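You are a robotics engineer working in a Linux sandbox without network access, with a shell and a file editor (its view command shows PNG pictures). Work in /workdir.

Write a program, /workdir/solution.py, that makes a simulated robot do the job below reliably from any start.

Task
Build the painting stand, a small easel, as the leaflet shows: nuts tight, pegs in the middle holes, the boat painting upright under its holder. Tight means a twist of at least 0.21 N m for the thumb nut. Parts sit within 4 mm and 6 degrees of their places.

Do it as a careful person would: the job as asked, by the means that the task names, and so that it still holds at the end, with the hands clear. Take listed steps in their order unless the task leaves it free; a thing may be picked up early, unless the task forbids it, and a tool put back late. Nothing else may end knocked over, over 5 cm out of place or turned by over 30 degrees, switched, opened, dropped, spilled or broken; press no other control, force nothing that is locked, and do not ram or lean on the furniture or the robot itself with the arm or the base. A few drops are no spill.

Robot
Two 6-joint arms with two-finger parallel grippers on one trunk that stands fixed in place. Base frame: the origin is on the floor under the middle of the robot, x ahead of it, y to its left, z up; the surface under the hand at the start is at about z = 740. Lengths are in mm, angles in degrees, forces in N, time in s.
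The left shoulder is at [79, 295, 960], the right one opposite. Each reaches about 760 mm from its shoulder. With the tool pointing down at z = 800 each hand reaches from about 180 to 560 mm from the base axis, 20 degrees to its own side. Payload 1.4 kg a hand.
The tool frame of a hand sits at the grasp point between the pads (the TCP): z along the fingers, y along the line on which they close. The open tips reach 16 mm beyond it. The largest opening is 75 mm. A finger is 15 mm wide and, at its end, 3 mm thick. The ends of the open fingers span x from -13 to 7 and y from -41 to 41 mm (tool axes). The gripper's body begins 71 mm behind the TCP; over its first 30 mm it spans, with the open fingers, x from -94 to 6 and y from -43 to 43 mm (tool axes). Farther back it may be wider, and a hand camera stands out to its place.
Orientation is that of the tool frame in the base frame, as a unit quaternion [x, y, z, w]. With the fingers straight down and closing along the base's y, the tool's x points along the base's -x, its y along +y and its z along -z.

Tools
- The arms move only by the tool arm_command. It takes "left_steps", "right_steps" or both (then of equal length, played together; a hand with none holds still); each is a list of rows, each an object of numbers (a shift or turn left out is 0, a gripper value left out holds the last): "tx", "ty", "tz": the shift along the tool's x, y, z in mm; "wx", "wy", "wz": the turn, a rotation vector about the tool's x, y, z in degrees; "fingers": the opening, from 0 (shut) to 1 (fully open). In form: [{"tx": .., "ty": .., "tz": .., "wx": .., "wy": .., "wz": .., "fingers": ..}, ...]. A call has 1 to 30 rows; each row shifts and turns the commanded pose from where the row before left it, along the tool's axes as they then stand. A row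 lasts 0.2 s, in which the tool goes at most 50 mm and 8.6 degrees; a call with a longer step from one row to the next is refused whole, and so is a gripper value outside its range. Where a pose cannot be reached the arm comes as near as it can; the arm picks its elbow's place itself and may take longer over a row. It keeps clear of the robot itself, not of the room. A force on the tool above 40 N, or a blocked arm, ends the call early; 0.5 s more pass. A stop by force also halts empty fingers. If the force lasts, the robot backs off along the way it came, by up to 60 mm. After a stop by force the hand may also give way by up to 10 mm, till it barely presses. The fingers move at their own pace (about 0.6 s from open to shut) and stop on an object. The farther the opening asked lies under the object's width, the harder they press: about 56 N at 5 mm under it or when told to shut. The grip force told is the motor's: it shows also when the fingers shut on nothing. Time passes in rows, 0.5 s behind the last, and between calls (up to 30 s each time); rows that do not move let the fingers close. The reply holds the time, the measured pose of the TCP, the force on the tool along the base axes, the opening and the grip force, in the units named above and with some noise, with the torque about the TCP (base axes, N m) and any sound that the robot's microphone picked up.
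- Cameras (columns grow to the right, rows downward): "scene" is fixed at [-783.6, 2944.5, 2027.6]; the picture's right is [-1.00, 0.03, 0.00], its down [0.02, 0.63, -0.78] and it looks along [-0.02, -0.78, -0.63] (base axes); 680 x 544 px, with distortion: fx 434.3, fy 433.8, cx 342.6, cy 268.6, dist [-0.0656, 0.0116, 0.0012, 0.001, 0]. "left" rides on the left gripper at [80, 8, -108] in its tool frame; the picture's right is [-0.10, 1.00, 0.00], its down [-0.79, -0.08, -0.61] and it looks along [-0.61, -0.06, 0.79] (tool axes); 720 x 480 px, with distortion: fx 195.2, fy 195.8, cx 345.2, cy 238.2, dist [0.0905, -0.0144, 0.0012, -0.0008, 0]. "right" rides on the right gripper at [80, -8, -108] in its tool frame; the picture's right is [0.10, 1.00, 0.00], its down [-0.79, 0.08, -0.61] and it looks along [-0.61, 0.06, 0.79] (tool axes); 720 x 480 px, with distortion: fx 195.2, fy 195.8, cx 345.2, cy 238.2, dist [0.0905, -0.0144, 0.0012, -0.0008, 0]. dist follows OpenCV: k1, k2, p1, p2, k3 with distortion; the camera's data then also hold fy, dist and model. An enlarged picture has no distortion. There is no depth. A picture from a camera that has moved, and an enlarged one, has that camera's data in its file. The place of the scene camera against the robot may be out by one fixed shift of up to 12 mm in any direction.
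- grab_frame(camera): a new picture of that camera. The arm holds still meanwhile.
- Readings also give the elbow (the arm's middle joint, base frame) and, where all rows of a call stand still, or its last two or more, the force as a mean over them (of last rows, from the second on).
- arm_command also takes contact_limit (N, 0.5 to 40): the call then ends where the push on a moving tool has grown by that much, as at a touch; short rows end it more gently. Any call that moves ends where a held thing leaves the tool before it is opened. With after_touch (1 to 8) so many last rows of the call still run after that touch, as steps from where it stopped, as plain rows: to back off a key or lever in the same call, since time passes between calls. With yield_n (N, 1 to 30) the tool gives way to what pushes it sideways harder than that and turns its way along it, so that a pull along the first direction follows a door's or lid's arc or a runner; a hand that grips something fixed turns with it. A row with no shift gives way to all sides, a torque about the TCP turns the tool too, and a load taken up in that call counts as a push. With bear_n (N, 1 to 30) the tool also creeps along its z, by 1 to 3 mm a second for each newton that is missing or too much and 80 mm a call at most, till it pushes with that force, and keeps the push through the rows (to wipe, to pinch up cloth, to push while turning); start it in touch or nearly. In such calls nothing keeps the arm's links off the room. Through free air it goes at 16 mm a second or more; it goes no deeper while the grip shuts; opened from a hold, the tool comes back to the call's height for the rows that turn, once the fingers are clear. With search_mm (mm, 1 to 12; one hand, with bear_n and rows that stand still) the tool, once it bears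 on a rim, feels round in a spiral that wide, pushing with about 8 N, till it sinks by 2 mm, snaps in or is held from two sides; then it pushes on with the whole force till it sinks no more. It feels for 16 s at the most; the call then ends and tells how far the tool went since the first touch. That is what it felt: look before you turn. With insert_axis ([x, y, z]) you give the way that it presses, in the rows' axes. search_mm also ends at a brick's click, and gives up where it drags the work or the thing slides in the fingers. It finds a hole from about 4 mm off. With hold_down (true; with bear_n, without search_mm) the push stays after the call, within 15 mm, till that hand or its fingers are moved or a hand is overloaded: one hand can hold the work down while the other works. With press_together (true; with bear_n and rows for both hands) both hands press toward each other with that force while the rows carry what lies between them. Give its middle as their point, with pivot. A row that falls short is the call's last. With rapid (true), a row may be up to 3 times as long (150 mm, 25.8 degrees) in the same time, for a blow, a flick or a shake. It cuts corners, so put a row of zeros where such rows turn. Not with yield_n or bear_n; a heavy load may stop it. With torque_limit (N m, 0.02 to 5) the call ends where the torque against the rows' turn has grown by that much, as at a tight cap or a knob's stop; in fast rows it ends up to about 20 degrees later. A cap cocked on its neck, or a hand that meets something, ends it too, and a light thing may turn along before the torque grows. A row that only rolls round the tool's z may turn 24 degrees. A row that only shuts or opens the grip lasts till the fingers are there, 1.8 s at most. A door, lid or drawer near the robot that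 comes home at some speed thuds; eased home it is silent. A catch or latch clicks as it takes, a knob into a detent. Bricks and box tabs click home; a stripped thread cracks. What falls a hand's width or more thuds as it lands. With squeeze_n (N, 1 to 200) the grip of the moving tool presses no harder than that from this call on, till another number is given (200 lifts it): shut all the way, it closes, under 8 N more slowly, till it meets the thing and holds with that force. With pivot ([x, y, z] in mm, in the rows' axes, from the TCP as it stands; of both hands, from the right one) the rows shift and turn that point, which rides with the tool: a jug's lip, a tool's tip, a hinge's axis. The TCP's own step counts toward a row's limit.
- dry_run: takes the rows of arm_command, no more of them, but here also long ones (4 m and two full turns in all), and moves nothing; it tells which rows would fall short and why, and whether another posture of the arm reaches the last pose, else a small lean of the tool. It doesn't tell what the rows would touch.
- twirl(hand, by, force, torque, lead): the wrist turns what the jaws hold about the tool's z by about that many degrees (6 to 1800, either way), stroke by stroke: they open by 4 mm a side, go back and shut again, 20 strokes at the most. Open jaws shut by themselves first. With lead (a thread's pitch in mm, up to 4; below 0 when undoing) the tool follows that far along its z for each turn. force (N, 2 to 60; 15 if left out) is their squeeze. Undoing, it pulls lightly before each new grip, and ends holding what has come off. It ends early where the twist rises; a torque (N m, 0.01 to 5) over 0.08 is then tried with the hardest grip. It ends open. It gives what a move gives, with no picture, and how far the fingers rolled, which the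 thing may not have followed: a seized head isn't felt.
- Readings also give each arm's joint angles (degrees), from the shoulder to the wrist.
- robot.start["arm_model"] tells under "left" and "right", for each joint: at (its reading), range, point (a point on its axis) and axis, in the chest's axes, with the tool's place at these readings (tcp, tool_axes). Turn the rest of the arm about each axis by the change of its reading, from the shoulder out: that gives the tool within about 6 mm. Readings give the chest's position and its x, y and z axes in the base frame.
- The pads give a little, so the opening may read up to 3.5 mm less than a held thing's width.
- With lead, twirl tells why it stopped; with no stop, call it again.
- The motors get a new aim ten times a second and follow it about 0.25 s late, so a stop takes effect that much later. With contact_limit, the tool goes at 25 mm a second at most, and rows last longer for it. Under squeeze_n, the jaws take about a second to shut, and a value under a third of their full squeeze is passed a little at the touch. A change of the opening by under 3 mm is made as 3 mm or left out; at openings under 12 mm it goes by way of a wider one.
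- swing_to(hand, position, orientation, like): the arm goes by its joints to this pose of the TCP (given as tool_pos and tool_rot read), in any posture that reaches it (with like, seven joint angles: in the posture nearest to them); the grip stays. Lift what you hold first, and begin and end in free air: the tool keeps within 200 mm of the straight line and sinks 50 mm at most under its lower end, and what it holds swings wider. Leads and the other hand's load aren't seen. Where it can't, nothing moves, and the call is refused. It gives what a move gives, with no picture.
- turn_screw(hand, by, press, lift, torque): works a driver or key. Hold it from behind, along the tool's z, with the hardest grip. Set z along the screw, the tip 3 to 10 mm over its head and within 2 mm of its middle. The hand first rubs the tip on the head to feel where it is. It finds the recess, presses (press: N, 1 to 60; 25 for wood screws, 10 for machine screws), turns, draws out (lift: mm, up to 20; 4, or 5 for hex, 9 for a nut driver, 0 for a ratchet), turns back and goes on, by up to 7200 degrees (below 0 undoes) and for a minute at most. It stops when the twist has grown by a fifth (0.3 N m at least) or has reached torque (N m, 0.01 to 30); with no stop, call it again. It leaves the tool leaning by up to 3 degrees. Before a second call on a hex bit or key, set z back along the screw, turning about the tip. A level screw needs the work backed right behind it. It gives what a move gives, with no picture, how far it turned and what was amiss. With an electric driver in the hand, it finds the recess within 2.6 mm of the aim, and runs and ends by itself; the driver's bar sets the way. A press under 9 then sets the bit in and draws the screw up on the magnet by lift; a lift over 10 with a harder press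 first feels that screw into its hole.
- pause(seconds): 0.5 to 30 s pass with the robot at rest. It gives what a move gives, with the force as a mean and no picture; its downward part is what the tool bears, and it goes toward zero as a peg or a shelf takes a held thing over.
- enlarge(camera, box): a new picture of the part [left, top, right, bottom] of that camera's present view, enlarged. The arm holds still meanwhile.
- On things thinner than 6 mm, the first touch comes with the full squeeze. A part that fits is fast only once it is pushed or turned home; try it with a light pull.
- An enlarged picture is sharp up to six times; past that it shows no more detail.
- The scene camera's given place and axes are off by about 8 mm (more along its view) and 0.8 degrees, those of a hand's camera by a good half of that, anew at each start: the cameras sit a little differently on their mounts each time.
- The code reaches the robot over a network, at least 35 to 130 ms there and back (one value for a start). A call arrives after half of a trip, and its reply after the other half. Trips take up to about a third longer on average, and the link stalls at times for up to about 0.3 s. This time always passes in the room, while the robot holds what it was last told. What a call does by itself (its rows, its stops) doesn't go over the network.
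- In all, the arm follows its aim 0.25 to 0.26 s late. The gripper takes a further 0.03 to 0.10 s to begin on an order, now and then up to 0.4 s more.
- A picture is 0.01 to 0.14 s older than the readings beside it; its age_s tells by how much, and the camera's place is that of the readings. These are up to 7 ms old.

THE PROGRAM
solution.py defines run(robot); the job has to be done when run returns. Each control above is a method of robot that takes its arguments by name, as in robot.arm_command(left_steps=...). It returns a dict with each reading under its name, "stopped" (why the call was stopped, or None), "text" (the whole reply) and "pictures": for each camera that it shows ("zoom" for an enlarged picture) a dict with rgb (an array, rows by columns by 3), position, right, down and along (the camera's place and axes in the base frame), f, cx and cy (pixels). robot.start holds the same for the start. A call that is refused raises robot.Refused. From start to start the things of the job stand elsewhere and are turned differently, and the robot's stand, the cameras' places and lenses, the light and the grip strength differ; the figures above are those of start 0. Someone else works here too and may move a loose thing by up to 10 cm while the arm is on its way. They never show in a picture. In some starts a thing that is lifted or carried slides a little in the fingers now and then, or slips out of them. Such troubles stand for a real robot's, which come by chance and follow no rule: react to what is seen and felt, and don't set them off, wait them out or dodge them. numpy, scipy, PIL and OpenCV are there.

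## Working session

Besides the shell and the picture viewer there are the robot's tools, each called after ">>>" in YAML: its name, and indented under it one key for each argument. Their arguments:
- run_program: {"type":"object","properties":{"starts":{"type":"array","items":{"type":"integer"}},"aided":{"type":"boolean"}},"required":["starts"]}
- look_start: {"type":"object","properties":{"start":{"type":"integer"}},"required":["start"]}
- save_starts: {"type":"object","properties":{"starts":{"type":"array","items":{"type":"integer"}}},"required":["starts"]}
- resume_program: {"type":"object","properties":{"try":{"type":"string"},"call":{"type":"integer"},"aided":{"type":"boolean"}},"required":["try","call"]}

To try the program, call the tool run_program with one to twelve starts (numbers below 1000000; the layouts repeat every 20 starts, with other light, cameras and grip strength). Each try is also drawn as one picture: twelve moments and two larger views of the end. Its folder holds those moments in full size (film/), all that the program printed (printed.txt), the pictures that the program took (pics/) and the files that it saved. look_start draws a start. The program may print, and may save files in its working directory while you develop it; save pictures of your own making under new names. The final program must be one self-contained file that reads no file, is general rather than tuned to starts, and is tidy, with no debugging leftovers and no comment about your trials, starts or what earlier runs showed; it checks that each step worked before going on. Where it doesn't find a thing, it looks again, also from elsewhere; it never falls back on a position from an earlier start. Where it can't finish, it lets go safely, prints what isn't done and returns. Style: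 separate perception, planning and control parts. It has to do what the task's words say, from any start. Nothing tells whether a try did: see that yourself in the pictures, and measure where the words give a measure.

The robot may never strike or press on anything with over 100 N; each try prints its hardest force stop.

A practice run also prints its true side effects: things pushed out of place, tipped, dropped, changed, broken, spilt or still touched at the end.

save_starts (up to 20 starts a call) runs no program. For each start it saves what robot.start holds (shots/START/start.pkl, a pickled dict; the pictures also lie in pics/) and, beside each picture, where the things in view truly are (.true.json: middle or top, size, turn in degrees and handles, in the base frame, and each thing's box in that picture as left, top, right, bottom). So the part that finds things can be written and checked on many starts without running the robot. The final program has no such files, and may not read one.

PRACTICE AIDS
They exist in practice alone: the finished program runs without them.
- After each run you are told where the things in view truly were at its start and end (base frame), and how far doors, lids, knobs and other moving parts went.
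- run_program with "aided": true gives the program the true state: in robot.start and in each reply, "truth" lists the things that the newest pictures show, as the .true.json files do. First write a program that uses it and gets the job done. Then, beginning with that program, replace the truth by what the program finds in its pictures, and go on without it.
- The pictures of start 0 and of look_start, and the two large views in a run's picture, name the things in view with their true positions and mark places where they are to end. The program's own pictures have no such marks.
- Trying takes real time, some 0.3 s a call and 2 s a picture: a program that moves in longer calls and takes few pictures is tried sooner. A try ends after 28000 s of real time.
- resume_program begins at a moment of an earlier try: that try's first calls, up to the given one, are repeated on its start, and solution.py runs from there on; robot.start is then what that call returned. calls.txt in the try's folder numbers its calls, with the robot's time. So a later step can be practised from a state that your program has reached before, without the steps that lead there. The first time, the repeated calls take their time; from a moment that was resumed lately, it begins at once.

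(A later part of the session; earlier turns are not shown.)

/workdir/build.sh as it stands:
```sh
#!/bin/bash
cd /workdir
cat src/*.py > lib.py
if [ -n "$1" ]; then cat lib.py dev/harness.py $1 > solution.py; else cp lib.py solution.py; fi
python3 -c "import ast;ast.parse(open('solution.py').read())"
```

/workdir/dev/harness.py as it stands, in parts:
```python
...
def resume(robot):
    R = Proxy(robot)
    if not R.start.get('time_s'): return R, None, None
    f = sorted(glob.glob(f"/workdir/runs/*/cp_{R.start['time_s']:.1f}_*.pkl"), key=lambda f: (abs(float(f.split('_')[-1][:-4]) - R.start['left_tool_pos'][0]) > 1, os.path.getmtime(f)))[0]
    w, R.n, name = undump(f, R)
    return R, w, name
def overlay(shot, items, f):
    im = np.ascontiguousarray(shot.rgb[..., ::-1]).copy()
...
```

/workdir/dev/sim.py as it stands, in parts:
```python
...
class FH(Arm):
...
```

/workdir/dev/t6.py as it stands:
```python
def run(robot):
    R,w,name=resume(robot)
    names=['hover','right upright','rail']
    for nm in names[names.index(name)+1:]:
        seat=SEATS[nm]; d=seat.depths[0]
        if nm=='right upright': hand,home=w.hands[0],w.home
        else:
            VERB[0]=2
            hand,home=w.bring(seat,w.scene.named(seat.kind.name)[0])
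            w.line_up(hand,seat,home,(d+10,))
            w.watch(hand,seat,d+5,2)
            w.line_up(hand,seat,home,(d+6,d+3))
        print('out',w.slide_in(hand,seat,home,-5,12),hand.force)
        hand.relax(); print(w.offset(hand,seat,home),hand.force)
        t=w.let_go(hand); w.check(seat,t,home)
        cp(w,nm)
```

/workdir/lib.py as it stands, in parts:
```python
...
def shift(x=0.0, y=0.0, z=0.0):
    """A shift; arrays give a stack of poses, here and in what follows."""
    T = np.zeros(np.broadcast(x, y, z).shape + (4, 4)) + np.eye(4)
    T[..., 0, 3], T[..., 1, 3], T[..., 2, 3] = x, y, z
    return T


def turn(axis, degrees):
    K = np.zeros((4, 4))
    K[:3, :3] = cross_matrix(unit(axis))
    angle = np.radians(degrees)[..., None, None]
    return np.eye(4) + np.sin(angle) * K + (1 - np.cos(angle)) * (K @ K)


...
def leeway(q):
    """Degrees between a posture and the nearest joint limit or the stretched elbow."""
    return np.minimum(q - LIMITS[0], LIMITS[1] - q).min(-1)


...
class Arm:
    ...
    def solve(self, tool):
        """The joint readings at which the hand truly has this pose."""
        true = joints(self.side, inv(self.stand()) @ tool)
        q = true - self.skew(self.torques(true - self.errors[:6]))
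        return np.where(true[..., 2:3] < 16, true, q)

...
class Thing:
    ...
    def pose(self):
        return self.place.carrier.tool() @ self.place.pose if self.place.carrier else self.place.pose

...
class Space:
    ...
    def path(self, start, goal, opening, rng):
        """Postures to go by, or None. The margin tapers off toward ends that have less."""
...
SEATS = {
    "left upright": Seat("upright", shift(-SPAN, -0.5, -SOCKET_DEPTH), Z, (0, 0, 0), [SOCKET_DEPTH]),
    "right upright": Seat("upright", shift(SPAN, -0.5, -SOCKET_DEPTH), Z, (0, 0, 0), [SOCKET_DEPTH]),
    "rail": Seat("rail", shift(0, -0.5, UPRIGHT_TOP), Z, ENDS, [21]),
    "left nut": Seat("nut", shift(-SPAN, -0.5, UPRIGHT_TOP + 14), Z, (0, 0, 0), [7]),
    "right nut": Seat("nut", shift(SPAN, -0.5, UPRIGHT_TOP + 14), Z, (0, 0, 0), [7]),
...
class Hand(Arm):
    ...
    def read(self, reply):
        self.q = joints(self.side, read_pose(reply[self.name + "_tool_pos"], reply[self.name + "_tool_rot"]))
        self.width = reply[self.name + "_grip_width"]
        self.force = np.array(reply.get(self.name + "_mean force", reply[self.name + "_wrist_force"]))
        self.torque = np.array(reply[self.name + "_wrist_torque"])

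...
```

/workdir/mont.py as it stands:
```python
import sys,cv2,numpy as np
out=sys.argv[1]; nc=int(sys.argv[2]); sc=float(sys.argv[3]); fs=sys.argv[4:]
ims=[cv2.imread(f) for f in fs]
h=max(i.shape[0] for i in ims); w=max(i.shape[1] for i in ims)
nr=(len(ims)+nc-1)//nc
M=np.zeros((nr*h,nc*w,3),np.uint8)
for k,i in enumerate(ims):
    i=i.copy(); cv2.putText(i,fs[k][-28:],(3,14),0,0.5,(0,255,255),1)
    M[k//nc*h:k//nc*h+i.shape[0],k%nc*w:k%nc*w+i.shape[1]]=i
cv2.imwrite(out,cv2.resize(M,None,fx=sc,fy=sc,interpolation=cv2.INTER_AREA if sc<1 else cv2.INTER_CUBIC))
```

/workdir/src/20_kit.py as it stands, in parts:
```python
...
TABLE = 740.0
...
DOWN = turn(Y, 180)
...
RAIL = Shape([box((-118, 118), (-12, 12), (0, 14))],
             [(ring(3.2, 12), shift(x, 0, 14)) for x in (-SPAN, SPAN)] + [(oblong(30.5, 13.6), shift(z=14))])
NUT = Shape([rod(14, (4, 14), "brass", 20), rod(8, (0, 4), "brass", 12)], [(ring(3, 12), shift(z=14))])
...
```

```bash
cd /workdir && cat src/62_grasp.py src/64_steps.py src/66_spots.py src/70_hand.py
```

```text
# =============================================================================
# Planning: grasps, and the way of a part to its place
# =============================================================================

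def pinches(axis, width, points, merit=0.0, depths=(3, 7, 10, 12.5), at=np.eye(4)):
    """Rows (tool pose in the part's frame, width, merit): the jaws close along the axis and
    have one of the points this far beyond the TCP; the fingers may come from any side."""
    square = frame(np.roll(axis, 1), axis) @ turn(X, 90)
    return [(at @ shift(*point) @ square @ turn(Y, angle) @ flip @ shift(-PAD[0], 0, -depth), width,
             merit - 0.35 * abs(depth - 5) - 0.03 * k)
            for k, point in enumerate(points) for angle in range(0, 360, 10) for flip in ROUND[::6] for depth in depths]


def along(axis, places, through=(0, 0, 0)):
    return [np.add(through, place * axis) for place in places]


@functools.lru_cache(maxsize=None)
def grasps(kind):
    """All ways to hold a part: (tool poses in its frame, widths, merits)."""
    rows = {
        "base": lambda: pinches(Y, 40.4, along(X, (0, -25, 25), -16 * Z), depths=(4,), at=BEAM),
        "upright": lambda: pinches(X, 24, along(Z, (135, 110, 160, 85, 175))) + pinches(Y, 18, along(Z, (135, 160)), -4),
        "mast": lambda: pinches(X, 30, along(Z, (235, 260, 285, 200, 155))) + pinches(Y, 12, along(Z, (260, 155)), -4),
        "rail": lambda: pinches(Y, 24, along(X, (0, 45), 7 * Z)) + pinches(Z, 14, along(X, (0, 45), 7 * Z), -4),
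        "ledge": lambda: (pinches(Y, 5, along(X, (0, -45, 45, -80, 80), (0, -19.5, 26)), depths=(11, 12.5))
                          + pinches(Y, 44, along(X, (0, -45, 45), 14 * Z), 3)),
        "painting": lambda: pinches(Y, 16, [(x, 0, z) for z in (166, 145, 120) for x in (-52, 52)] + [(0, 0, 166)], depths=(5,)),
        "holder": lambda: pinches(X, 56, along(Y, (-8, -17, 2), 15 * Z)) + pinches(Y, 52, [13 * Z], -1),
        "peg": lambda: pinches(X, 20, [6 * Z]) + pinches(X, 12.2, [22 * Z], -2),
        "nut": lambda: pinches(X, 28, [9 * Z], depths=(10, 12.5)),
    }[kind.name]()
    rows = [(same @ tool, width, merit) for same in kind.alike[:6] for tool, width, merit in rows]
    return tuple(np.array(column, float) for column in zip(*rows))


def spread(width):
    """How far the jaws open to pass round a thing of this width."""
    return np.minimum(width + 15, WIDEST)


class Goal:
    """Poses at which a part may be let go, and the shift from there to where its way in begins."""

    def __init__(self, poses, entry=40 * Z, merits=0.0):
        self.poses, self.entry = np.reshape(poses, (-1, 4, 4)), np.asarray(entry, float)
        self.merits = np.broadcast_to(merits, len(self.poses))

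    def merit(self, space, tools, widths):
        """For each grasp: how well it suits the best of the poses, and which that is."""
        ends = (self.poses[:, None] @ tools).reshape(-1, 4, 4)
        shares = np.linspace(0, 1, int(np.linalg.norm(self.entry) / 45) + 2)
        widths = np.tile(widths, len(self.poses))
        room = space.allows(np.array([ends, backed(ends, 20), backed(ends, 45)]), np.minimum(widths + 9, WIDEST))
        alive = room > 0
        room[alive] = np.minimum(room[alive], space.allows(shift(*np.outer(self.entry, shares[1:]))[:, None] @ ends[alive], widths[alive]))
        ease = leeway(space.hand.solve(ends))
        merit = np.where(room > 1, np.minimum(room, 8) * 0.5 + np.minimum(ease, 25) * 0.1, -np.inf)
        merit = merit.reshape(len(self.poses), -1) + self.merits[:, None]
        return merit.max(0), merit.argmax(0)


class Move:
    """One hand takes a part by a grasp and brings it to a pose, its goal or a stop on the way."""

    def __init__(self, merit, hand, tool, width, pose, last):
        self.merit, self.hand, self.tool, self.width, self.pose, self.last = merit, hand, tool, width, pose, last


class Router:
    """Plans how a thing that lies on the table gets to a goal."""

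    def __init__(self, scene, hands, thing):
        self.thing, self.hands = thing, hands
        self.others = scene.bodies(but=(thing,))
        self.spaces = {hand: Space(hand, self.others, other=False) for hand in hands}
        self.tools, self.widths, self.merits = grasps(thing.kind)

    def takes(self, hand, pose, among):
        """How well each grasp among some takes the thing from this pose, or sets it down there."""
        merit = np.full(len(self.tools), -np.inf)
        among = among & ((pose @ self.tools)[:, 2, 2] < 0.2)
        if among.any():
            tools = pose @ self.tools[among]
            space = Space(hand, self.others + [(self.thing.shape, pose)], other=False)
            room = space.allows(np.array([tools, backed(tools, 20), backed(tools, 45), raised(tools, 45)]), spread(self.widths[among]))
            ease = leeway(hand.solve(tools))
            merit[among] = np.where(room > 1, np.minimum(room, 3) + np.minimum(ease, 20) * 0.1 - tools[:, 2, 2] * 2, -np.inf)
        return merit

    def ends(self, hand, goal, among):
        merit, which = np.full(len(self.tools), -np.inf), np.zeros(len(self.tools), int)
        if among.any():
            merit[among], which[among] = goal.merit(self.spaces[hand], self.tools[among], self.widths[among])
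        return merit, which

    def move(self, hand, merit, pose, last):
        k = merit.argmax()
        return Move(merit[k], hand, self.tools[k], self.widths[k], pose, last)

    def first(self):
        return {hand: self.takes(hand, self.thing.pose, np.isfinite(self.merits)) + self.merits for hand in self.hands}

    def direct(self, goal, first):
        moves = []
        for hand in self.hands:
            merit, which = self.ends(hand, goal, np.isfinite(first[hand]))
            merit += first[hand]
            moves.append(self.move(hand, merit, goal.poses[which[merit.argmax()]], True))
        return max(moves, key=lambda move: move.merit)

    def stop(self, pose, first):
        return max((self.move(hand, self.takes(hand, pose, np.isfinite(first[hand])) + first[hand], pose, False)
                    for hand in self.hands), key=lambda move: move.merit)

    def by_way_of(self, goal, first, stops):
        """The best move to one of the stops from which the goal can be reached, with its merit."""
        last = {hand: self.ends(hand, goal, np.isfinite(self.merits))[0] + self.merits for hand in self.hands}
        best = Move(-np.inf, *[None] * 5)
        for pose, worth in stops:
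            onward = max((self.takes(hand, pose, np.isfinite(last[hand])) + last[hand]).max() for hand in self.hands)
            if onward + worth > best.merit:
                move = self.stop(pose, first)
                move.merit = min(move.merit, onward) + worth + 0.1 * min(max(move.merit, onward), 20) - 2
                best = max(best, move, key=lambda move: move.merit)
        return best


# =============================================================================
# Planning: where each part belongs, in the easel's own axes
# =============================================================================

class Seat:
    """A part's place on the easel. It goes in against the way; the points in tips lead, and they
    meet the easel when the part is still as far out as depths tells."""

    def __init__(self, kind, pose, way, tips, depths, leans=(0,)):
        self.kind, self.pose, self.way = KINDS[kind], BEAM @ pose, BEAM[:3, :3] @ way
        self.tips, self.depths, self.leans = apply(self.pose, np.reshape(tips, (-1, 3))), depths, leans
        self.travel = depths[0] + 15

    def goal(self, easel):
        poses = [easel @ self.pose @ turn(X, lean) @ same for lean in self.leans for same in self.kind.alike]
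        return Goal(poses, easel[:3, :3] @ self.way * self.travel, np.repeat(-0.2 * np.abs(self.leans), len(self.kind.alike)))

    def out(self, mm):
        return shift(*self.way * mm)


UPRIGHT_TOP = 190 - SOCKET_DEPTH
HOLE = 75 - SOCKET_DEPTH
ENDS = [(-SPAN, 0, 0), (SPAN, 0, 0)]
SEATS = {
    "left upright": Seat("upright", shift(-SPAN, -0.5, -SOCKET_DEPTH), Z, (0, 0, 0), [SOCKET_DEPTH]),
    "right upright": Seat("upright", shift(SPAN, -0.5, -SOCKET_DEPTH), Z, (0, 0, 0), [SOCKET_DEPTH]),
    "rail": Seat("rail", shift(0, -0.5, UPRIGHT_TOP), Z, ENDS, [21]),
    "left nut": Seat("nut", shift(-SPAN, -0.5, UPRIGHT_TOP + 14), Z, (0, 0, 0), [7]),
    "right nut": Seat("nut", shift(SPAN, -0.5, UPRIGHT_TOP + 14), Z, (0, 0, 0), [7]),
    "mast": Seat("mast", shift(0, -0.5, -SOCKET_DEPTH), Z, (0, 0, 0), [204, SOCKET_DEPTH]),
    "left peg": Seat("peg", shift(-SPAN, -67.5, HOLE) @ LYING, -Y, 75 * Z, [17]),
    "right peg": Seat("peg", shift(SPAN, -67.5, HOLE) @ LYING, -Y, 75 * Z, [17]),
    "ledge": Seat("ledge", shift(0, -32.5, HOLE - 1.9), Z, ENDS, [12], (0, 4, 8)),
    "painting": Seat("painting", shift(0, -20.5, HOLE + 18.1), Z, [(-65, 0, 0), (65, 0, 0)], [9]),
    "holder": Seat("holder", shift(0, -11.5, HOLE + 191.1), Z, (0, 11, 7), [37])}


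# =============================================================================
# Planning: free spots on the table
# =============================================================================

def elbow_room(scene, thing, poses, reach=120.0):
    """How far a thing at each of these poses stays from the others and inside the table's rim."""
    points = apply(poses, thing.shape.points)
    room = np.minimum(scene.inland(points) + 20, reach)
    for shape, pose in scene.bodies(but=(thing,)):
        flat = np.concatenate([points, points * (1, 1, 0) + (0, 0, TABLE + 10)], 1)
        room = np.minimum(room, shape.distance(apply(inv(pose), flat), reach).min(1))
    return room


def building_sites(scene, base):
    """Poses for the base, facing the robot where both hands reach it well, best first."""
    x, y, yaw = (a.ravel() for a in np.meshgrid(np.arange(370, 451, 10), np.arange(-80, 61, 20), (-100, -90, -80)))
    poses = shift(x, y, TABLE) @ turn(Z, yaw)
    room = elbow_room(scene, base, poses)
    merit = np.minimum(room, 90) + 2 * np.minimum(room - 20, 0) - 0.5 * np.abs(x - 410) - 0.25 * np.abs(y + 10) - 0.8 * np.abs(yaw + 90)
    return poses[np.argsort(-merit)]


def stops_for(scene, thing, rests, count=8):
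    """(pose, merit) for laying a thing down on its way: a few well spread spots, in all turns."""
    x, y = (a.ravel() for a in np.meshgrid(np.arange(250, 541, 36), np.arange(-420, 421, 40)))
    stops = []
    for rest in (thing.kind.rests[k] for k in rests):
        for yaw in range(0, thing.kind.period(rest), 30):
            poses = shift(x, y, TABLE) @ turn(Z, yaw) @ rest
            room = elbow_room(scene, thing, poses, 70)
            merit = np.where(room > 22, room / 25 - np.abs(x - 400) / 150 - np.abs(np.abs(y) - 230) / 300, -np.inf)
            for _ in range(count):
                k = merit.argmax()
                if np.isfinite(merit[k]):
                    stops.append((poses[k], merit[k]))
                    merit[np.hypot(x - x[k], y - y[k]) < 110] = -np.inf
    return sorted(stops, key=lambda stop: -stop[1])


# =============================================================================
# Control: moving one hand
# =============================================================================

FIELD = np.array([(110.0, 0.0), (590.0, 400.0)])  # the part of a hand camera's picture that is of use


class Trouble(Exception):
    """A step cannot be finished as things stand."""


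def read_pose(position, quaternion):
    pose = shift(*position)
    pose[:3, :3] = Rotation.from_quat(quaternion).as_matrix()
    return pose


def camera_pose(picture):
    return frame(picture["right"], picture["along"], picture["position"])


def eased(count):
    share = np.arange(1, count + 1) / count
    return share * share * (3 - 2 * share)


class Hand(Arm):
    """An arm that can be moved. q is the posture that it reads, aim the one that it was told."""

    LAG = 0.6                                     # degrees that friction leaves between the two

    def __init__(self, robot, name, at_rest):
        picture = robot.grab_frame(camera=name)["pictures"][name]
        tool = read_pose(at_rest[name + "_tool_pos"], at_rest[name + "_tool_rot"])
        super().__init__(SIDE[name], inv(tool) @ camera_pose(picture))
        self.robot, self.name, self.lens = robot, name, View(picture, None)
        self.other = self.load = None
        self.read(at_rest)
        self.aim, self.opening, self.span = self.q, self.width, 0.0

    def read(self, reply):
        self.q = joints(self.side, read_pose(reply[self.name + "_tool_pos"], reply[self.name + "_tool_rot"]))
        self.width = reply[self.name + "_grip_width"]
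        self.force = np.array(reply.get(self.name + "_mean force", reply[self.name + "_wrist_force"]))
        self.torque = np.array(reply[self.name + "_wrist_torque"])

    def rows(self, postures):
        poses = links(self.side, np.array([self.aim, *postures]))[-1]
        return [dict(zip(("tx", "ty", "tz", "wx", "wy", "wz"), to_step(step).tolist()))
                for step in inv(poses[:-1]) @ poses[1:]]

    def command(self, rows, **options):
        reply = self.robot.arm_command(**{self.name + "_steps": rows}, **options)
        self.read(reply)
        self.other.read(reply)
        return reply

    def play(self, postures, opening=None, **options):
        """Aim at these postures, one a row. Returns why that was stopped, or None."""
        for first in range(0, len(postures), 30):
            part = postures[first:first + 30]
            rows = self.rows(part)
            if opening is not None:
                self.opening, rows[0]["fingers"] = opening, float(np.clip(opening / WIDEST, 0, 1))
            stopped = self.command(rows, **options)["stopped"]
            self.aim = self.q if stopped else part[-1]
            if stopped:
                return stopped
        return None

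    def sweep(self, start, end):
        """The postures, one a row, of a smooth move by the joints."""
        poses = links(self.side, np.linspace(start, end, 9))[-1]
        rows = 8 * max(max(mm / 44, degrees / 7.8) for mm, degrees in map(gap, poses[:-1], poses[1:]))
        return start + np.outer(eased(math.ceil(1.5 * max(rows, np.abs(end - start).max() / 11)) + 1), end - start)

    def travel(self, path, opening=None):
        """Go through free air by these postures."""
        corners = [self.aim, *path]
        stopped = self.play(np.vstack([self.sweep(a, b) for a, b in zip(corners, corners[1:])]), opening)
        self.aim = self.q + np.clip(self.aim - self.q, -self.LAG, self.LAG)
        return stopped

    def line(self, tool, stride=12.0, rest=0, **options):
        """Go straight to a true pose, by at most stride mm a row, and rest there for some rows."""
        start = self.tool()
        mm, degrees = gap(start, tool)
        count = math.ceil(1.5 * max(mm / stride, degrees / 6)) + (mm > 4)
        way = self.solve(np.array([blend(start, tool, share) for share in [*eased(max(count, 1)), *[1] * rest]]))
        if leeway(way).min() < 0:
            raise Trouble(f"the {self.name} hand cannot reach there")
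        return self.play(way + self.aim - self.q, **options)

    def miss(self, tool, points, way=np.zeros(3)):
        """How far these points of the tool are off from where a true pose has them, across a way."""
        off = apply(self.tool(), points) - apply(tool, points)
        return np.linalg.norm(off - np.outer(off @ way, way), axis=1).max()

    def glide(self, tool, points, way, stages, within=0.6, tries=6):
        """Come up to a true pose against a way, stopping at these distances from it, so that friction
        stays on one side of the joints; then nudge the hand till these points of it are in line."""
        for out in stages:
            self.line(shift(*way * out) @ tool)
        for _ in range(tries):
            if self.miss(tool, points, way) < within:
                break
            self.line(blend(self.tool(), shift(*way * stages[-1]) @ tool, 0.7))

    def relax(self):
        """Stop pushing on whatever is touched."""
        lead = self.aim - self.q
        self.play(self.sweep(self.aim, self.aim - lead + np.clip(lead, -0.3, 0.3)))

    def grip(self, opening, **options):
        return self.play([self.aim] * 2, opening, **options)

    def picture(self, box):
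        """An enlarged picture, placed by what is known of the arm's errors."""
        picture = self.robot.enlarge(camera=self.name, box=[float(edge) for edge in box])["pictures"]["zoom"]
        self.q = joints(self.side, camera_pose(picture) @ inv(self.seat))
        return Shot(picture, self, (self, self.other))

    def picture_of(self, points, border=15.0):
        """An enlarged picture of what lies this near to these points."""
        self.lens.pose = self.tool() @ self.mount()
        pixels = self.lens.project(np.vstack([points + border * way for way in (X, Y, Z, -X, -Y, -Z)]))
        pixels = np.clip(pixels, *FIELD)
        size = np.maximum(np.ptp(pixels, axis=0), (150, 110))
        middle = np.clip((pixels.min(0) + pixels.max(0)) / 2, FIELD[0] + size / 2, FIELD[1] - size / 2)
        return self.picture(np.r_[middle - size / 2, middle + size / 2])
```

```bash
cd /workdir && cat src/80_skills.py src/85_build.py; sed -n 100,116p runs/019_start4/calls.txt; cat runs/019_start4/printed.txt | head -30
```

```text
# =============================================================================
# Control: looking, taking and laying down
# =============================================================================

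FINGER_BOX, WIDE_BOX = (200, 170, 490, 330), (130, 0, 570, 290)
PARKED = ((270, 400, 1000), 8, 0)
SURVEY = [PARKED, ((420, 380, 1050), 0, 27), ((400, 130, 1050), -12, 25), ((290, 110, 1015), -22, 14), ((260, 170, 1000), -8, -2)]


def stance(hand, position, yaw, pitch):
    """The posture for a tool pose that is given for the left hand, mirrored for the right one."""
    return joints(hand.side, tool_pose(np.multiply(position, (1, hand.side, 1)), hand.side * yaw, pitch))


class Worker:
    """Both hands, with what they know of the table."""

    def __init__(self, robot):
        self.robot = robot
        at_rest = robot.pause(seconds=1.0)
        self.hands = [Hand(robot, name, at_rest) for name in SIDE]
        self.hands[0].other, self.hands[1].other = self.hands[::-1]
        self.scene = Scene(self.hands)
        self.rng = np.random.default_rng(0)

    def space(self, hand):
        return Space(hand, self.scene.bodies(but=(hand.load,)), load_points(hand))

    def go(self, hand, q, opening=None):
        """Bring a hand to a posture round all that is known; the other one makes way if it has to."""
        narrow = min(hand.width, WIDEST if opening is None else opening)
        if Space(hand, []).room(q, narrow)[0] < MARGIN and hand.other.load is None:
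            self.park(hand.other)
        path = self.space(hand).path(hand.q, q, narrow, self.rng)
        if path is None:
            raise Trouble(f"the {hand.name} hand has no free way")
        if hand.travel(path, opening if opening == narrow else None):
            raise Trouble(f"the {hand.name} hand met something on its way")
        if opening is not None and opening > narrow:
            hand.grip(opening)

    def park(self, hand):
        q = stance(hand, *PARKED)
        if np.abs(q - hand.q).max() > 3:
            path = self.space(hand).path(hand.q, q, hand.width, self.rng)
            if path is None or hand.travel(path):
                raise Trouble(f"the {hand.name} hand cannot get clear")

    def survey(self):
        """Look the table over from well above it; find the kit and learn the arms' errors."""
        for hand in self.hands:
            self.scene.see_fingers(hand.picture(FINGER_BOX))
        for hand in sorted(self.hands, key=lambda hand: -abs(hand.tool()[1, 3])):
            hand.travel([stance(hand, *PARKED)])
        shots = []
        for hand in self.hands:
            for view in SURVEY:
                hand.travel([stance(hand, *view)])
                shots.append(hand.picture(WIDE_BOX))
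            hand.travel([stance(hand, *PARKED)])
        if not self.scene.find_base(shots):
            raise Trouble("the base is not to be seen")
        self.scene.find_rest(shots)

    def view(self, hand, points, **wishes):
        """Go where the hand's camera sees these points, and take a picture."""
        blinds = self.scene.bodies() + [(shape, hand.other.tool()) for shape in gripper(round(hand.other.width))]
        space = self.space(hand)
        for q in space.viewpoints(points, blinds=blinds, **wishes)[:4]:
            path = space.path(hand.q, q, hand.width, self.rng)
            if path is not None:
                if hand.travel(path):
                    raise Trouble(f"the {hand.name} hand met something on its way")
                return hand.picture_of(points, 35)
        return None

    def confirm(self, hand, thing):
        """Look at a thing on the table from where the hand is; is it still there?"""
        shot = hand.picture_of(thing.corners)
        self.scene.loosen(thing, doubt((2.5, 2.5, 1), (0.3, 0.3, 2), inv(thing.pose) @ shift(*thing.middle)))
        return self.scene.sight(shot, thing) and self.scene.lies_there(shot, thing)

    def take(self, thing, move):
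        hand = move.hand
        self.park(hand.other)
        self.go(hand, hand.solve(backed(thing.pose @ move.tool, 45)), spread(move.width))
        if not self.confirm(hand, thing):
            raise Trouble(f"the {thing.kind.name} is not where it was")
        tool = thing.pose @ move.tool
        hand.glide(tool, [PAD], unit(Z - tool[:3, 2]), (18, 5, 0), within=1.0, tries=2)
        hand.grip(0)
        if not -5 < hand.width - move.width < 3:
            raise Trouble(f"the grip on the {thing.kind.name} is amiss")
        slid = (inv(tool) @ hand.tool())[:3, 3] * (1, 0, 1)
        hold = inv(move.tool @ shift(*slid))
        self.scene.put(thing, hold, doubt((1.2, 0.4, 1.2), (1, 2, 1), inv(hold) @ shift(*PAD)), hand)
        hand.load, hand.span = thing, hand.width
        hand.line(raised(hand.tool(), 45))
        self.check_hold(hand)

    def check_hold(self, hand):
        """Make sure that the load is still held, and see how it sits in the fingers."""
        thing = hand.load
        if hand.width < hand.span - 3:
            raise Trouble(f"the {thing.kind.name} has slipped out of the fingers")
        self.scene.loosen(thing, doubt((2.5, 0.2, 2.5), (0.4, 3, 0.4), inv(thing.place.pose) @ shift(*PAD)))
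        return self.scene.sight(hand.picture_of(thing.corners), thing)

    def let_go(self, hand):
        """Open the fingers and draw back; the load stays where it is believed to be."""
        thing = hand.load
        self.scene.put(thing, thing.pose, doubt(2.5, 2.5, shift(*thing.shape.middle)))
        hand.load = None
        hand.grip(min(hand.span + 11, WIDEST))
        hand.line(backed(hand.tool(), 45))
        return thing

    def lay_down(self, hand, pose):
        thing = hand.load
        self.go(hand, hand.solve(raised(pose, 40) @ inv(thing.place.pose)))
        self.check_hold(hand)
        tool = pose @ inv(thing.place.pose)
        hand.glide(tool, [PAD], Z, (15, 6), tries=0)
        hand.line(raised(tool, -2), 4)
        self.let_go(hand)
        self.scene.put(thing, pose, on_table(pose, 3, 3))
        if not self.confirm(hand, thing):
            raise Trouble(f"the {thing.kind.name} is not where it was laid")

    def fetch(self, thing, goal):
        """Take a thing so that it can be brought to the goal, laying it down once more if need be."""
        for _ in range(3):
            router = Router(self.scene, self.hands, thing)
            first = router.first()
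            move = router.direct(goal, first)
            if not np.isfinite(move.merit):
                move = router.by_way_of(goal, first, stops_for(self.scene, thing, (0,)))
            if not np.isfinite(move.merit):
                break
            self.take(thing, move)
            if move.last:
                return move
            self.lay_down(move.hand, move.pose)
        raise Trouble(f"no grasp brings the {thing.kind.name} to its place")


# =============================================================================
# Control: fitting the parts to the easel
# =============================================================================

class Builder(Worker):
    @property
    def easel(self):
        return self.scene.named("base")[0]

    def way(self, seat):
        return self.easel.pose[:3, :3] @ seat.way

    def watch(self, hand, seat, out, views):
        """Let the free hand see the held part and the easel together, where they are to meet.
        Returns how many of the views, each from another side, showed both."""
        easel, thing, ways, seen = self.easel, hand.load, [self.way(seat)], 0
        spots = apply(easel.pose @ seat.out(out), seat.tips)
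        near = [apply(body.pose, body.shape.skin) for body in (easel, thing)]
        near = [points[apart(points, 0, spots, 0) < 70] for points in near]
        points = np.vstack([points[::len(points) // 25 + 1] for points in near])
        self.scene.loosen(thing, doubt(0.7, 0.2, inv(thing.pose) @ shift(*spots.mean(0))))
        while seen < views and len(ways) < views + 3:
            shot = self.view(hand.other, points, toward=easel.pose[:3, :3] @ (0, -1, 0.9),
                             distance=max(200.0, np.ptp(seat.tips[:, 0])), unlike=ways)
            if shot is None:
                break
            ways.append(unit(shot.pose[:3, 3] - spots.mean(0)))
            seen += self.scene.sight(shot, easel, thing)
        return seen

    def bring(self, seat, thing):
        """Fetch a part and hold it before its seat. Returns the hand and the part's pose when home."""
        move = self.fetch(thing, seat.goal(self.easel.pose))
        hand, home = move.hand, inv(self.easel.pose) @ move.pose
        self.go(hand, hand.solve(self.tool_at(hand, seat.out(seat.travel) @ home)))
        self.check_hold(hand)
        return hand, home

    def tool_at(self, hand, pose):
        """The tool's pose that has the load at this pose on the easel."""
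        return self.easel.pose @ pose @ inv(hand.load.place.pose)

    def line_up(self, hand, seat, home, stages):
        tool = self.tool_at(hand, home)
        hand.glide(tool, apply(inv(tool) @ self.easel.pose, seat.tips), self.way(seat), stages)

    def offset(self, hand, seat, home):
        """Where the held part's tip is from home, in the axes of the beam."""
        tip = seat.tips.mean(0)
        return (apply(inv(self.easel.pose) @ hand.load.pose @ inv(home), tip) - tip) @ BEAM[:3, :3]

    def out(self, hand, seat, home):
        """How far the held part is still out of its seat."""
        return self.offset(hand, seat, home) @ BEAM[:3, :3].T @ seat.way

    def slide_in(self, hand, seat, home, until, force):
        """Push the part in by short steps, setting it straight anew at each one, till it is only
        this far out or bears this force. Returns how far out it is."""
        step, idle, out = 3.5, 0, self.out(hand, seat, home)
        while out > until + 0.7 and idle < 12:
            ahead = [out - depth for depth in (*seat.depths, 0) if depth < out + 5]
            step = min(step, max(min(ahead, default=0) - 2, 3.5), max(out - until, 2))
            hand.line(self.tool_at(hand, seat.out(out - step) @ home), rest=2 * (idle > 0))
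            before, out = out, self.out(hand, seat, home)
            print('   ',self.offset(hand,seat,home),hand.force) if VERB[0]>1 else 0
            went = before - out > 0.45 * step
            if idle and not went and hand.force @ self.way(seat) > force:
                break
            step, idle = (min(1.6 * step, 14), 0) if went else (3.5, idle + 1)
        return out

    def check(self, seat, thing, home):
        """Look at a part that was let go; if it sits in its place, it is one with the easel from now on."""
        easel = self.easel
        self.scene.put(thing, easel.pose @ home, doubt(2.5, 2, shift(*thing.shape.middle)))
        self.scene.loosen(easel, on_table(easel.pose, 1.5, 0.7))
        hand = min(self.hands, key=lambda hand: np.linalg.norm(apply(hand.tool(), PAD) - thing.middle))
        shot = self.view(hand, thing.corners, toward=easel.pose[:3, :3] @ (0, -1, 0.6), distance=max(210.0, thing.shape.size.max()))
        seen = self.scene.sight(shot, easel, thing)
        middle = shift(*thing.shape.middle)
        print('result', seen, to_step(inv(easel.pose @ home @ middle) @ thing.pose @ middle))
        self.scene.remove(thing)
        easel.shape = easel.shape.joined(thing.shape, home)
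100 186.8 s arm_command
101 188.1 s arm_command
102 188.2 s enlarge
103 195.7 s arm_command
104 199.3 s arm_command
105 199.3 s enlarge
106 204.4 s arm_command
107 204.4 s enlarge
108 205.6 s arm_command
109 206.5 s arm_command
110 207.6 s pause
111 208.3 s arm_command
112 209.1 s arm_command
113 209.9 s arm_command
114 210.7 s arm_command
115 211.4 s arm_command
116 212.2 s arm_command
take upright left m=11.7 last=True at [276.1 317.3 759. ] z=[  0.   0. -10.] w=24.0
  s1 l upright 0.81/206 [ 1.5 -0.4  0.1 -0.2  0.1  0. ] x0 
  s2 l upright* 0.68/151 [-0.4 -0.9  0.2  0.1  0.4 -0.2] x0 
  width 23.3
  s3 l upright* 0.59/152 [ 0.2  0.7 -1.8  0.1 -0.1 -0.2] x1 
  s4 r base 0.54/436 [-0.2 -0.  -0.6  0.1 -0.1  0.1] upright* 0.62/206 [-0.3  0.5 -0.6 -0.5 -0.5  1.2] x3 
  s5 r base 0.66/363 [ 0.8 -1.2 -1.2 -0.1 -0.3 -0.1] upright* 0.22/246 [ 0.8 -1.8 -1.2 -0.4 -0.1 -0.7] x2 NO
  s6 r base 0.34/551 [-2.7 -0.  -2.1 -0.1 -0.6  0.1] upright* 0.60/121 [-2.3 -1.4 -0.9  0.5 -0.  -0.4] x8 NO
  s7 r base 0.54/434 [ 0.7  0.8  0.1  0.   0.1 -0. ] upright* 0.62/203 [ 0.7  0.9  0.3 -0.5 -0.2  0.3] x4 
CP hover call=110 t=208
[ 0.  -0.4 40.4] [ 0.  -0.2 -0.1] [-0.9  1.8  0.4] [ 0.2  0.6 -0.4  0.3  0.   0.2]
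[-0.7  1.  37.4] [0.2 0.3 0.3] [-1.4  2.8  1.7] [ 0.1  0.3 -0.1  0.5 -0.3  0.6]
[-0.5  1.4 37.2] [ 0.2 -0.   0.3] [ 2.1 -4.6  0.8] [ 0.2  0.4  0.2  0.3 -0.6  0.9]
[ 0.7  0.2 34.2] [-0.  -0.3  0.1] [ 0.   0.6 -2. ] [ 0.3  0.5  0.2  0.3 -0.6  0.5]
[ 0.4 -0.1 33.1] [-0.  -0.3  0.2] [ 0.8 -1.2  2.2] [ 0.3  0.7  0.4 -0.3 -0.7  0.2]
[ 0.3  0.8 32.4] [ 0.3 -0.2 -0.1] [ 1.  -2.2  2. ] [ 0.4  1.   0.2  0.2 -0.6  0.4]
[ 0.2  0.4 30.1] [ 0.3 -0.1  0. ] [-0.6  2.1  1.6] [ 0.3  0.9  0.1  0.9 -0.7  0.7]
[ 0.   0.7 27.2] [0.1 0.  0.1] [-2.5  4.3  4.4] [ 0.3  0.7  0.2  1.1 -0.8  0.9]
[ 0.7  0.2 25.2] [-0.  -0.1 -0.1] [-0.4 -0.9  1. ] [ 0.3  0.9  0.3  0.9 -0.6  0.8]
[ 0.2  0.1 22.2] [ 0.2 -0.1  0.3] [-0.1  0.3  2.2] [ 0.2  0.7  0.4  1.  -1.1  0.8]
[ 0.4  0.2 20.3] [-0.  -0.2  0.1] [-0.8  0.3  1.2] [ 0.2  0.8  0.6  0.7 -1.2  0.6]
[ 0.1  0.9 13.6] [-0.1 -0.2 -0.2] [ 4.7 -7.6 -2.6] [ 0.4  0.3  0.3  1.5 -0.7  0.4]
[ 0.2 -0.4 12.5] [-0.2 -0.2 -0.1] [0.3 2.6 2. ] [ 0.5  0.8  0.4  0.7 -0.5  0.1]
[ 0.6 -0.2 12.2] [ 0.  -0.2  0. ] [-0.4  2.2  3.7] [ 0.6  1.2  0.5  0.1 -0.5 -0.2]
[ 0.4  1.1 11.5] [0.5 0.1 0. ] [-0.5 -0.6  7.5] [ 0.4  1.2  0.6  0.9 -0.8  0.6]
[ 1.5  0.9 10.8] [ 0.3 -0.3  0.1] [ 1.3 -0.8  1.8] [ 0.4  1.2  0.8  1.2 -1.   0.7]
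[0.7 0.6 4.9] [-0.  0. -0.] [ 1.6 -0.3  1.5] [ 0.3  0.6  0.9  1.8 -0.9  0.7]
[1.  0.6 2. ] [ 0.  -0.1 -0.1] [ 1.8 -0.9  1.4] [ 0.4  0.5  1.   1.7 -0.8  0.6]
[0.8 0.7 1.2] [ 0.2 -0.4 -0.2] [ 3.  -3.3  0.7] [ 0.5  0.8  0.9  2.  -0.6  0.6]
[0.9 0.6 0.5] [ 0.2 -0.5 -0.1] [2.  0.4 2.3] [ 0.6  1.1  0.8  2.2 -0.5  0.5]
```

```bash
cd /workdir && python3 - <<'E'
s=open('dev/harness.py').read()
a=s.index("    f = sorted(glob.glob(f\"/workdir/runs/*/cp_"); b=s.index("    w, R.n, name = undump")
s=s[:a]+'''    def key(f):
        t, x = map(float, os.path.basename(f)[3:-4].split('_'))
        return (round(abs(t - R.start['time_s']) / 1.5) + round(abs(x - R.start['left_tool_pos'][0]) / 3), -os.path.getmtime(f))
    f = min(glob.glob("/workdir/runs/*/cp_*.pkl"), key=key); print('resume', f[14:], key(f)[0])
'''+s[b:]
s=s.replace("    return R, w, name\ndef overlay","    for h in w.hands: h.read(R.start)\n    return R, w, name\ndef overlay")
open('dev/harness.py','w').write(s)
E
rm -f runs/013*/cp_* runs/014*/cp_*; ./build.sh dev/t6.py
```

```text
(no output)
```

>>> resume_program:
  try: "019_start4"
  call: 110

```text
start 4: the program ran to its end; ended at 333 s after 88 calls; force stops 0; side effects: none; picture: runs/021_start4/film.png
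truly, at the start (base frame, mm): easel base middle [406.0, 44.0, 775.0], turned 98.0 degrees; easel upright middle [278.0, 350.0, 749.0], turned 1.0 degrees; ledge peg middle [298.0, -162.0, 758.0], turned -87.0 degrees; easel upright middle [323.0, 343.0, 749.0], turned 2.0 degrees; ledge peg middle [301.0, -223.0, 758.0], turned -87.0 degrees; easel mast middle [204.0, 387.0, 746.0], turned 3.0 degrees; cross rail middle [375.0, 340.0, 747.0], turned -92.0 degrees; canvas ledge middle [460.0, 343.0, 755.0], turned -93.0 degrees; canvas holder middle [256.0, -371.0, 751.0], turned 89.0 degrees; boat painting middle [498.0, -240.0, 836.0], turned -101.0 degrees; thumb nut middle [218.0, 152.0, 747.0], turned -11.0 degrees; thumb nut middle [401.0, -287.0, 747.0], turned -65.0 degrees; peg rest middle [295.0, -192.0, 749.0], turned -87.0 degrees; slotted rest middle [498.0, -240.0, 755.0], turned -101.0 degrees; leaflet middle [690.0, 331.0, 873.0], turned -81.0 degrees
truly, at the end (base frame, mm): easel base middle [412.0, 23.0, 775.0], turned -100.0 degrees; easel upright middle [395.0, -76.0, 871.0], turned 80.0 degrees; ledge peg middle [298.0, -162.0, 758.0], turned -87.0 degrees; easel upright middle [428.0, 122.0, 871.0], turned 80.0 degrees; ledge peg middle [301.0, -223.0, 758.0], turned -87.0 degrees; easel mast middle [204.0, 387.0, 746.0], turned 3.0 degrees; cross rail middle [424.0, 21.0, 962.0], turned -99.0 degrees; canvas ledge middle [460.0, 343.0, 755.0], turned -93.0 degrees; canvas holder middle [256.0, -371.0, 751.0], turned 89.0 degrees; boat painting middle [498.0, -240.0, 836.0], turned -101.0 degrees; thumb nut middle [218.0, 152.0, 747.0], turned -11.0 degrees; thumb nut middle [401.0, -287.0, 747.0], turned -65.0 degrees; peg rest middle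 [295.0, -192.0, 749.0], turned -87.0 degrees; slotted rest middle [498.0, -240.0, 755.0], turned -101.0 degrees
resume 019_start4/cp_207.6_382.8.pkl 0
out -3.482964272149111 [-0.5 -0.   9. ]
[ 1.1  2.  -0.8] [0.9 0.6 1.1]
  s1 l base 0.69/14 [-1.6 -0.3  0.1 -0.   0.2  0.1] upright 0.58/224 [-1.3  3.7  0.3 -0.4 -0.   0.2] x3 
result True [ 0.1  3.4  0.5 -0.3 -0.1 -0.1]
CP right upright call=143 t=246
take rail left m=6.7 last=True at [373.4 341.3 758.2] z=[-0.2 -5.  -8.7] w=24.0
  s2 l rail 0.71/148 [ 2.7  0.7 -0.8  0.   0.4  0.3] x1 
  s3 l rail* 0.62/102 [-3.3  0.2 -2.6 -0.2  1.  -0.2] x2 
  width 23.3
  s4 l rail* 0.60/88 [ 0.3 -0.4 -1.5  0.   1.1 -0.3] x1 
  s5 r base 0.49/517 [ 1.9  0.9  0.6 -0.7 -0.1 -0.2] rail* 0.50/202 [-0.4  0.9  3.5  0.2 -2.2  0.6] x18 
  s6 r base 0.36/287 [ 1.6 -0.  -1.2 -0.2 -0.3 -0.1] rail* 0.37/211 [ 0.3 -1.  -1.  -0.4  0.  -0.2] x-1 NO
  s7 r base 0.58/451 [ 1.5  0.1 -0.1 -0.1 -0.2  0.1] rail* 0.52/186 [-1.  -1.2 -0.2 -0.5 -0.1 -0.2] x5 
    [ 0.1 -0.8 21.4] [ 4.7 -1.1  1.6]
    [-0.2  0.3 16.9] [ 2.6 -0.9  0.7]
    [-0.2  0.4 11.9] [ 3.3 -1.3  1.1]
    [ 0.1 -0.4  7.5] [11.7 -3.6  1.5]
    [ 0.6 -0.3  2. ] [-3.7  1.4 -0.9]
    [0.2 0.6 0.9] [-2.1  0.6  0. ]
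    [ 0.4  0.  -0.1] [ 7.5 -1.7  3.2]
    [ 0.2 -0.6 -0.6] [-2.6  0.9  0.1]
    [ 0.2 -0.1 -0.8] [ 5.7 -1.7  5.1]
    [ 0.8 -0.5 -1.2] [ 2.  -0.4  3. ]
    [ 0.9 -0.4 -1.6] [-4.7  1.6  2. ]
    [ 0.9 -0.  -1.5] [-2.4  0.7  3.4]
    [ 1.2 -0.1 -1.7] [-1.8  0.8  5.3]
    [ 1.1  0.1 -1.9] [ 2.8 -0.2  8. ]
    [ 1.1  0.  -2.2] [ 3.1 -0.3  7.9]
    [ 1.  -0.  -2.3] [ 4.6 -0.1  8.7]
    [ 1.  -0.2 -2.7] [-3.4  1.3  6.8]
out -2.7211751427558695 [-3.4  1.3  6.8]
[ 0.6 -0.6 -0.4] [ 3.6 -1.3  2.7]
  s8 l base 0.53/496 [ 0.7 -0.9  0.5 -0.  -0.  -0.2] rail 0.50/311 [-1.3  0.5 -0.7 -1.3  0.5 -0.7] x1 
result True [-0.7 -0.4 -0.9 -1.2  0.5 -0.5]
CP rail call=198 t=333
```

```bash
cd /workdir && python3 mont.py v/a.png 3 0.7 runs/021_start4/s{1,3,5,6,7,8}.jpg
```

```text
(no output)
```

View /workdir/v/a.png

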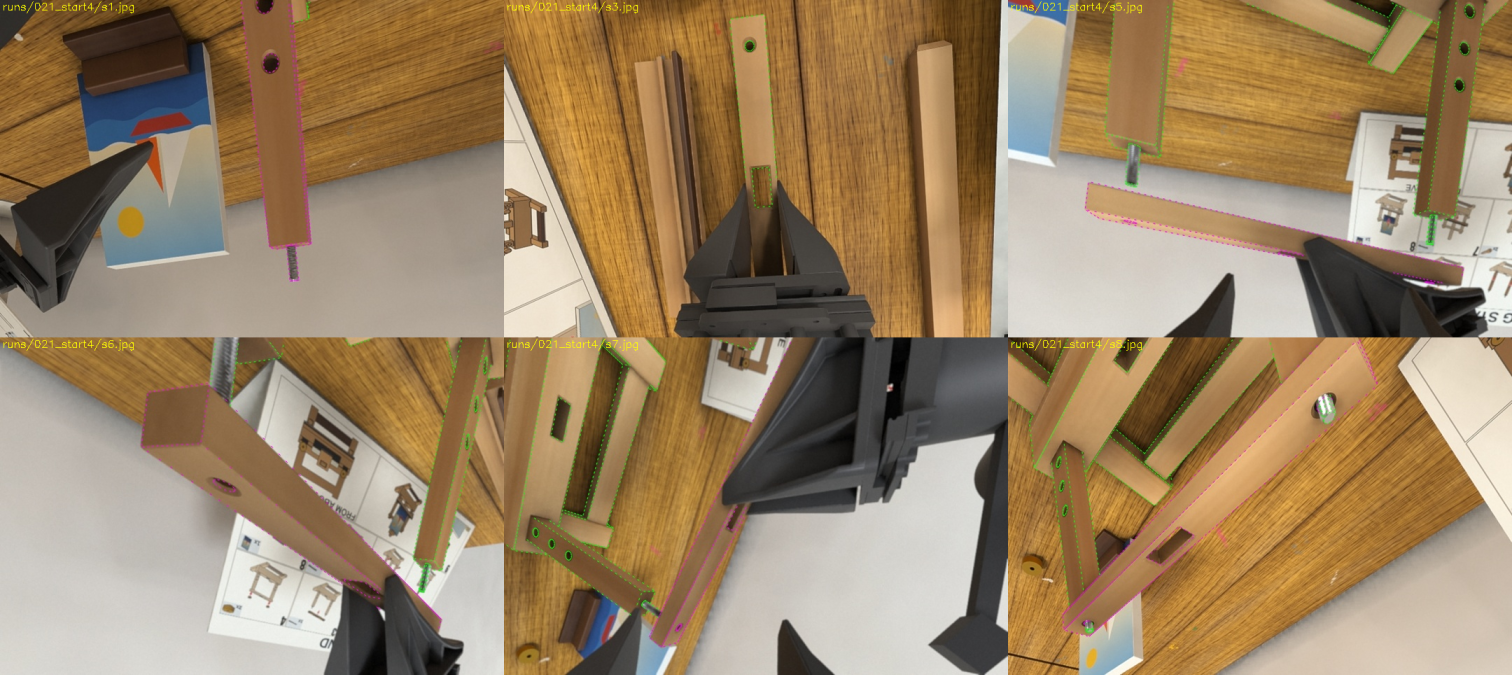

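```bash
cd /workdir && sed -i 's/(ring(3.2, 12), shift(x, 0, 14))/(ring(4.2, 12), shift(x, 0, 14))/' src/20_kit.py && ./build.sh && cat > dev/r2.py <<'E'
from sim import *
H=[FH('left'),FH('right')]
for x in (330,350,370,390,410,430):
  for y in (-10,):
    site=shift(x,y,TABLE)@turn(Z,-90); o=f'{x} '
    for nm in ('left nut','right nut'):
        P=site@SEATS[nm].pose@shift(z=9+7+10)
        for h in H:
            if np.sign(P[1,3])!=h.side: continue
            o+=f' {nm} {h.name} {P[:3,3].round()}'
            for tilt in (0,5,10,15):
                # tilt away from robot's shoulder
                d=P[:3,3]-(60,300*h.side,0); d[2]=0; ax=np.cross(d,Z)
                T=np.array([shift(*P[:3,3])@turn(ax,tilt)@shift(*-P[:3,3])@P@DOWN@turn(Z,r) for r in range(0,360,10)])
                q=h.solve(T); lw=leeway(q); k=lw.argmax()
                o+=f' t{tilt}:{lw.max():.0f}/{(lw>2).sum()*10}'
                if tilt==0: o+=str(q[k].round())
    print(o)
E
cd dev && OMP_NUM_THREADS=1 python3 r2.py
```

```text
330  left nut left [347.  90. 994.] t0:-1/0[ 28.  19.  79.  89.  86. 118.] t5:6/120 t10:12/240 t15:18/240 right nut right [ 347. -110.  994.] t0:-0/0[ 25.  17.  81.  88.  86. 115.] t5:6/170 t10:12/250 t15:18/250
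350  left nut left [367.  90. 994.] t0:-2/0[ 27.  24.  72.  90.  86. 116.] t5:4/60 t10:11/250 t15:17/250 right nut right [ 367. -110.  994.] t0:-2/0[ 24.  22.  75.  90.  87. 114.] t5:5/100 t10:11/250 t15:17/250
370  left nut left [387.  90. 994.] t0:-5/0[ 25.  28.  65.  93.  86. 115.] t5:3/30 t10:10/190 t15:16/250 right nut right [ 387. -110.  994.] t0:-4/0[ 23.  26.  69.  92.  87. 112.] t5:3/40 t10:10/250 t15:17/250
390  left nut left [407.  90. 994.] t0:-7/0[ 25.  32.  60.  95.  87. 124.] t5:1/0 t10:8/120 t15:15/250 right nut right [ 407. -110.  994.] t0:-6/0[ 22.  30.  64.  94.  87. 122.] t5:1/0 t10:8/140 t15:16/240
410  left nut left [427.  90. 994.] t0:-11/0[ 24.  38.  51.  99.  87. 123.] t5:-2/0 t10:6/70 t15:13/210 right nut right [ 427. -110.  994.] t0:-9/0[ 21.  35.  55.  97.  87. 121.] t5:-1/0 t10:7/90 t15:14/240
430  left nut left [447.  90. 994.] t0:-15/0[ 23.  42.  42. 102.  87. 133.] t5:-5/0 t10:3/30 t15:11/130 right nut right [ 447. -110.  994.] t0:-12/0[ 21.  39.  47. 100.  87. 130.] t5:-4/0 t10:4/40 t15:12/160
```

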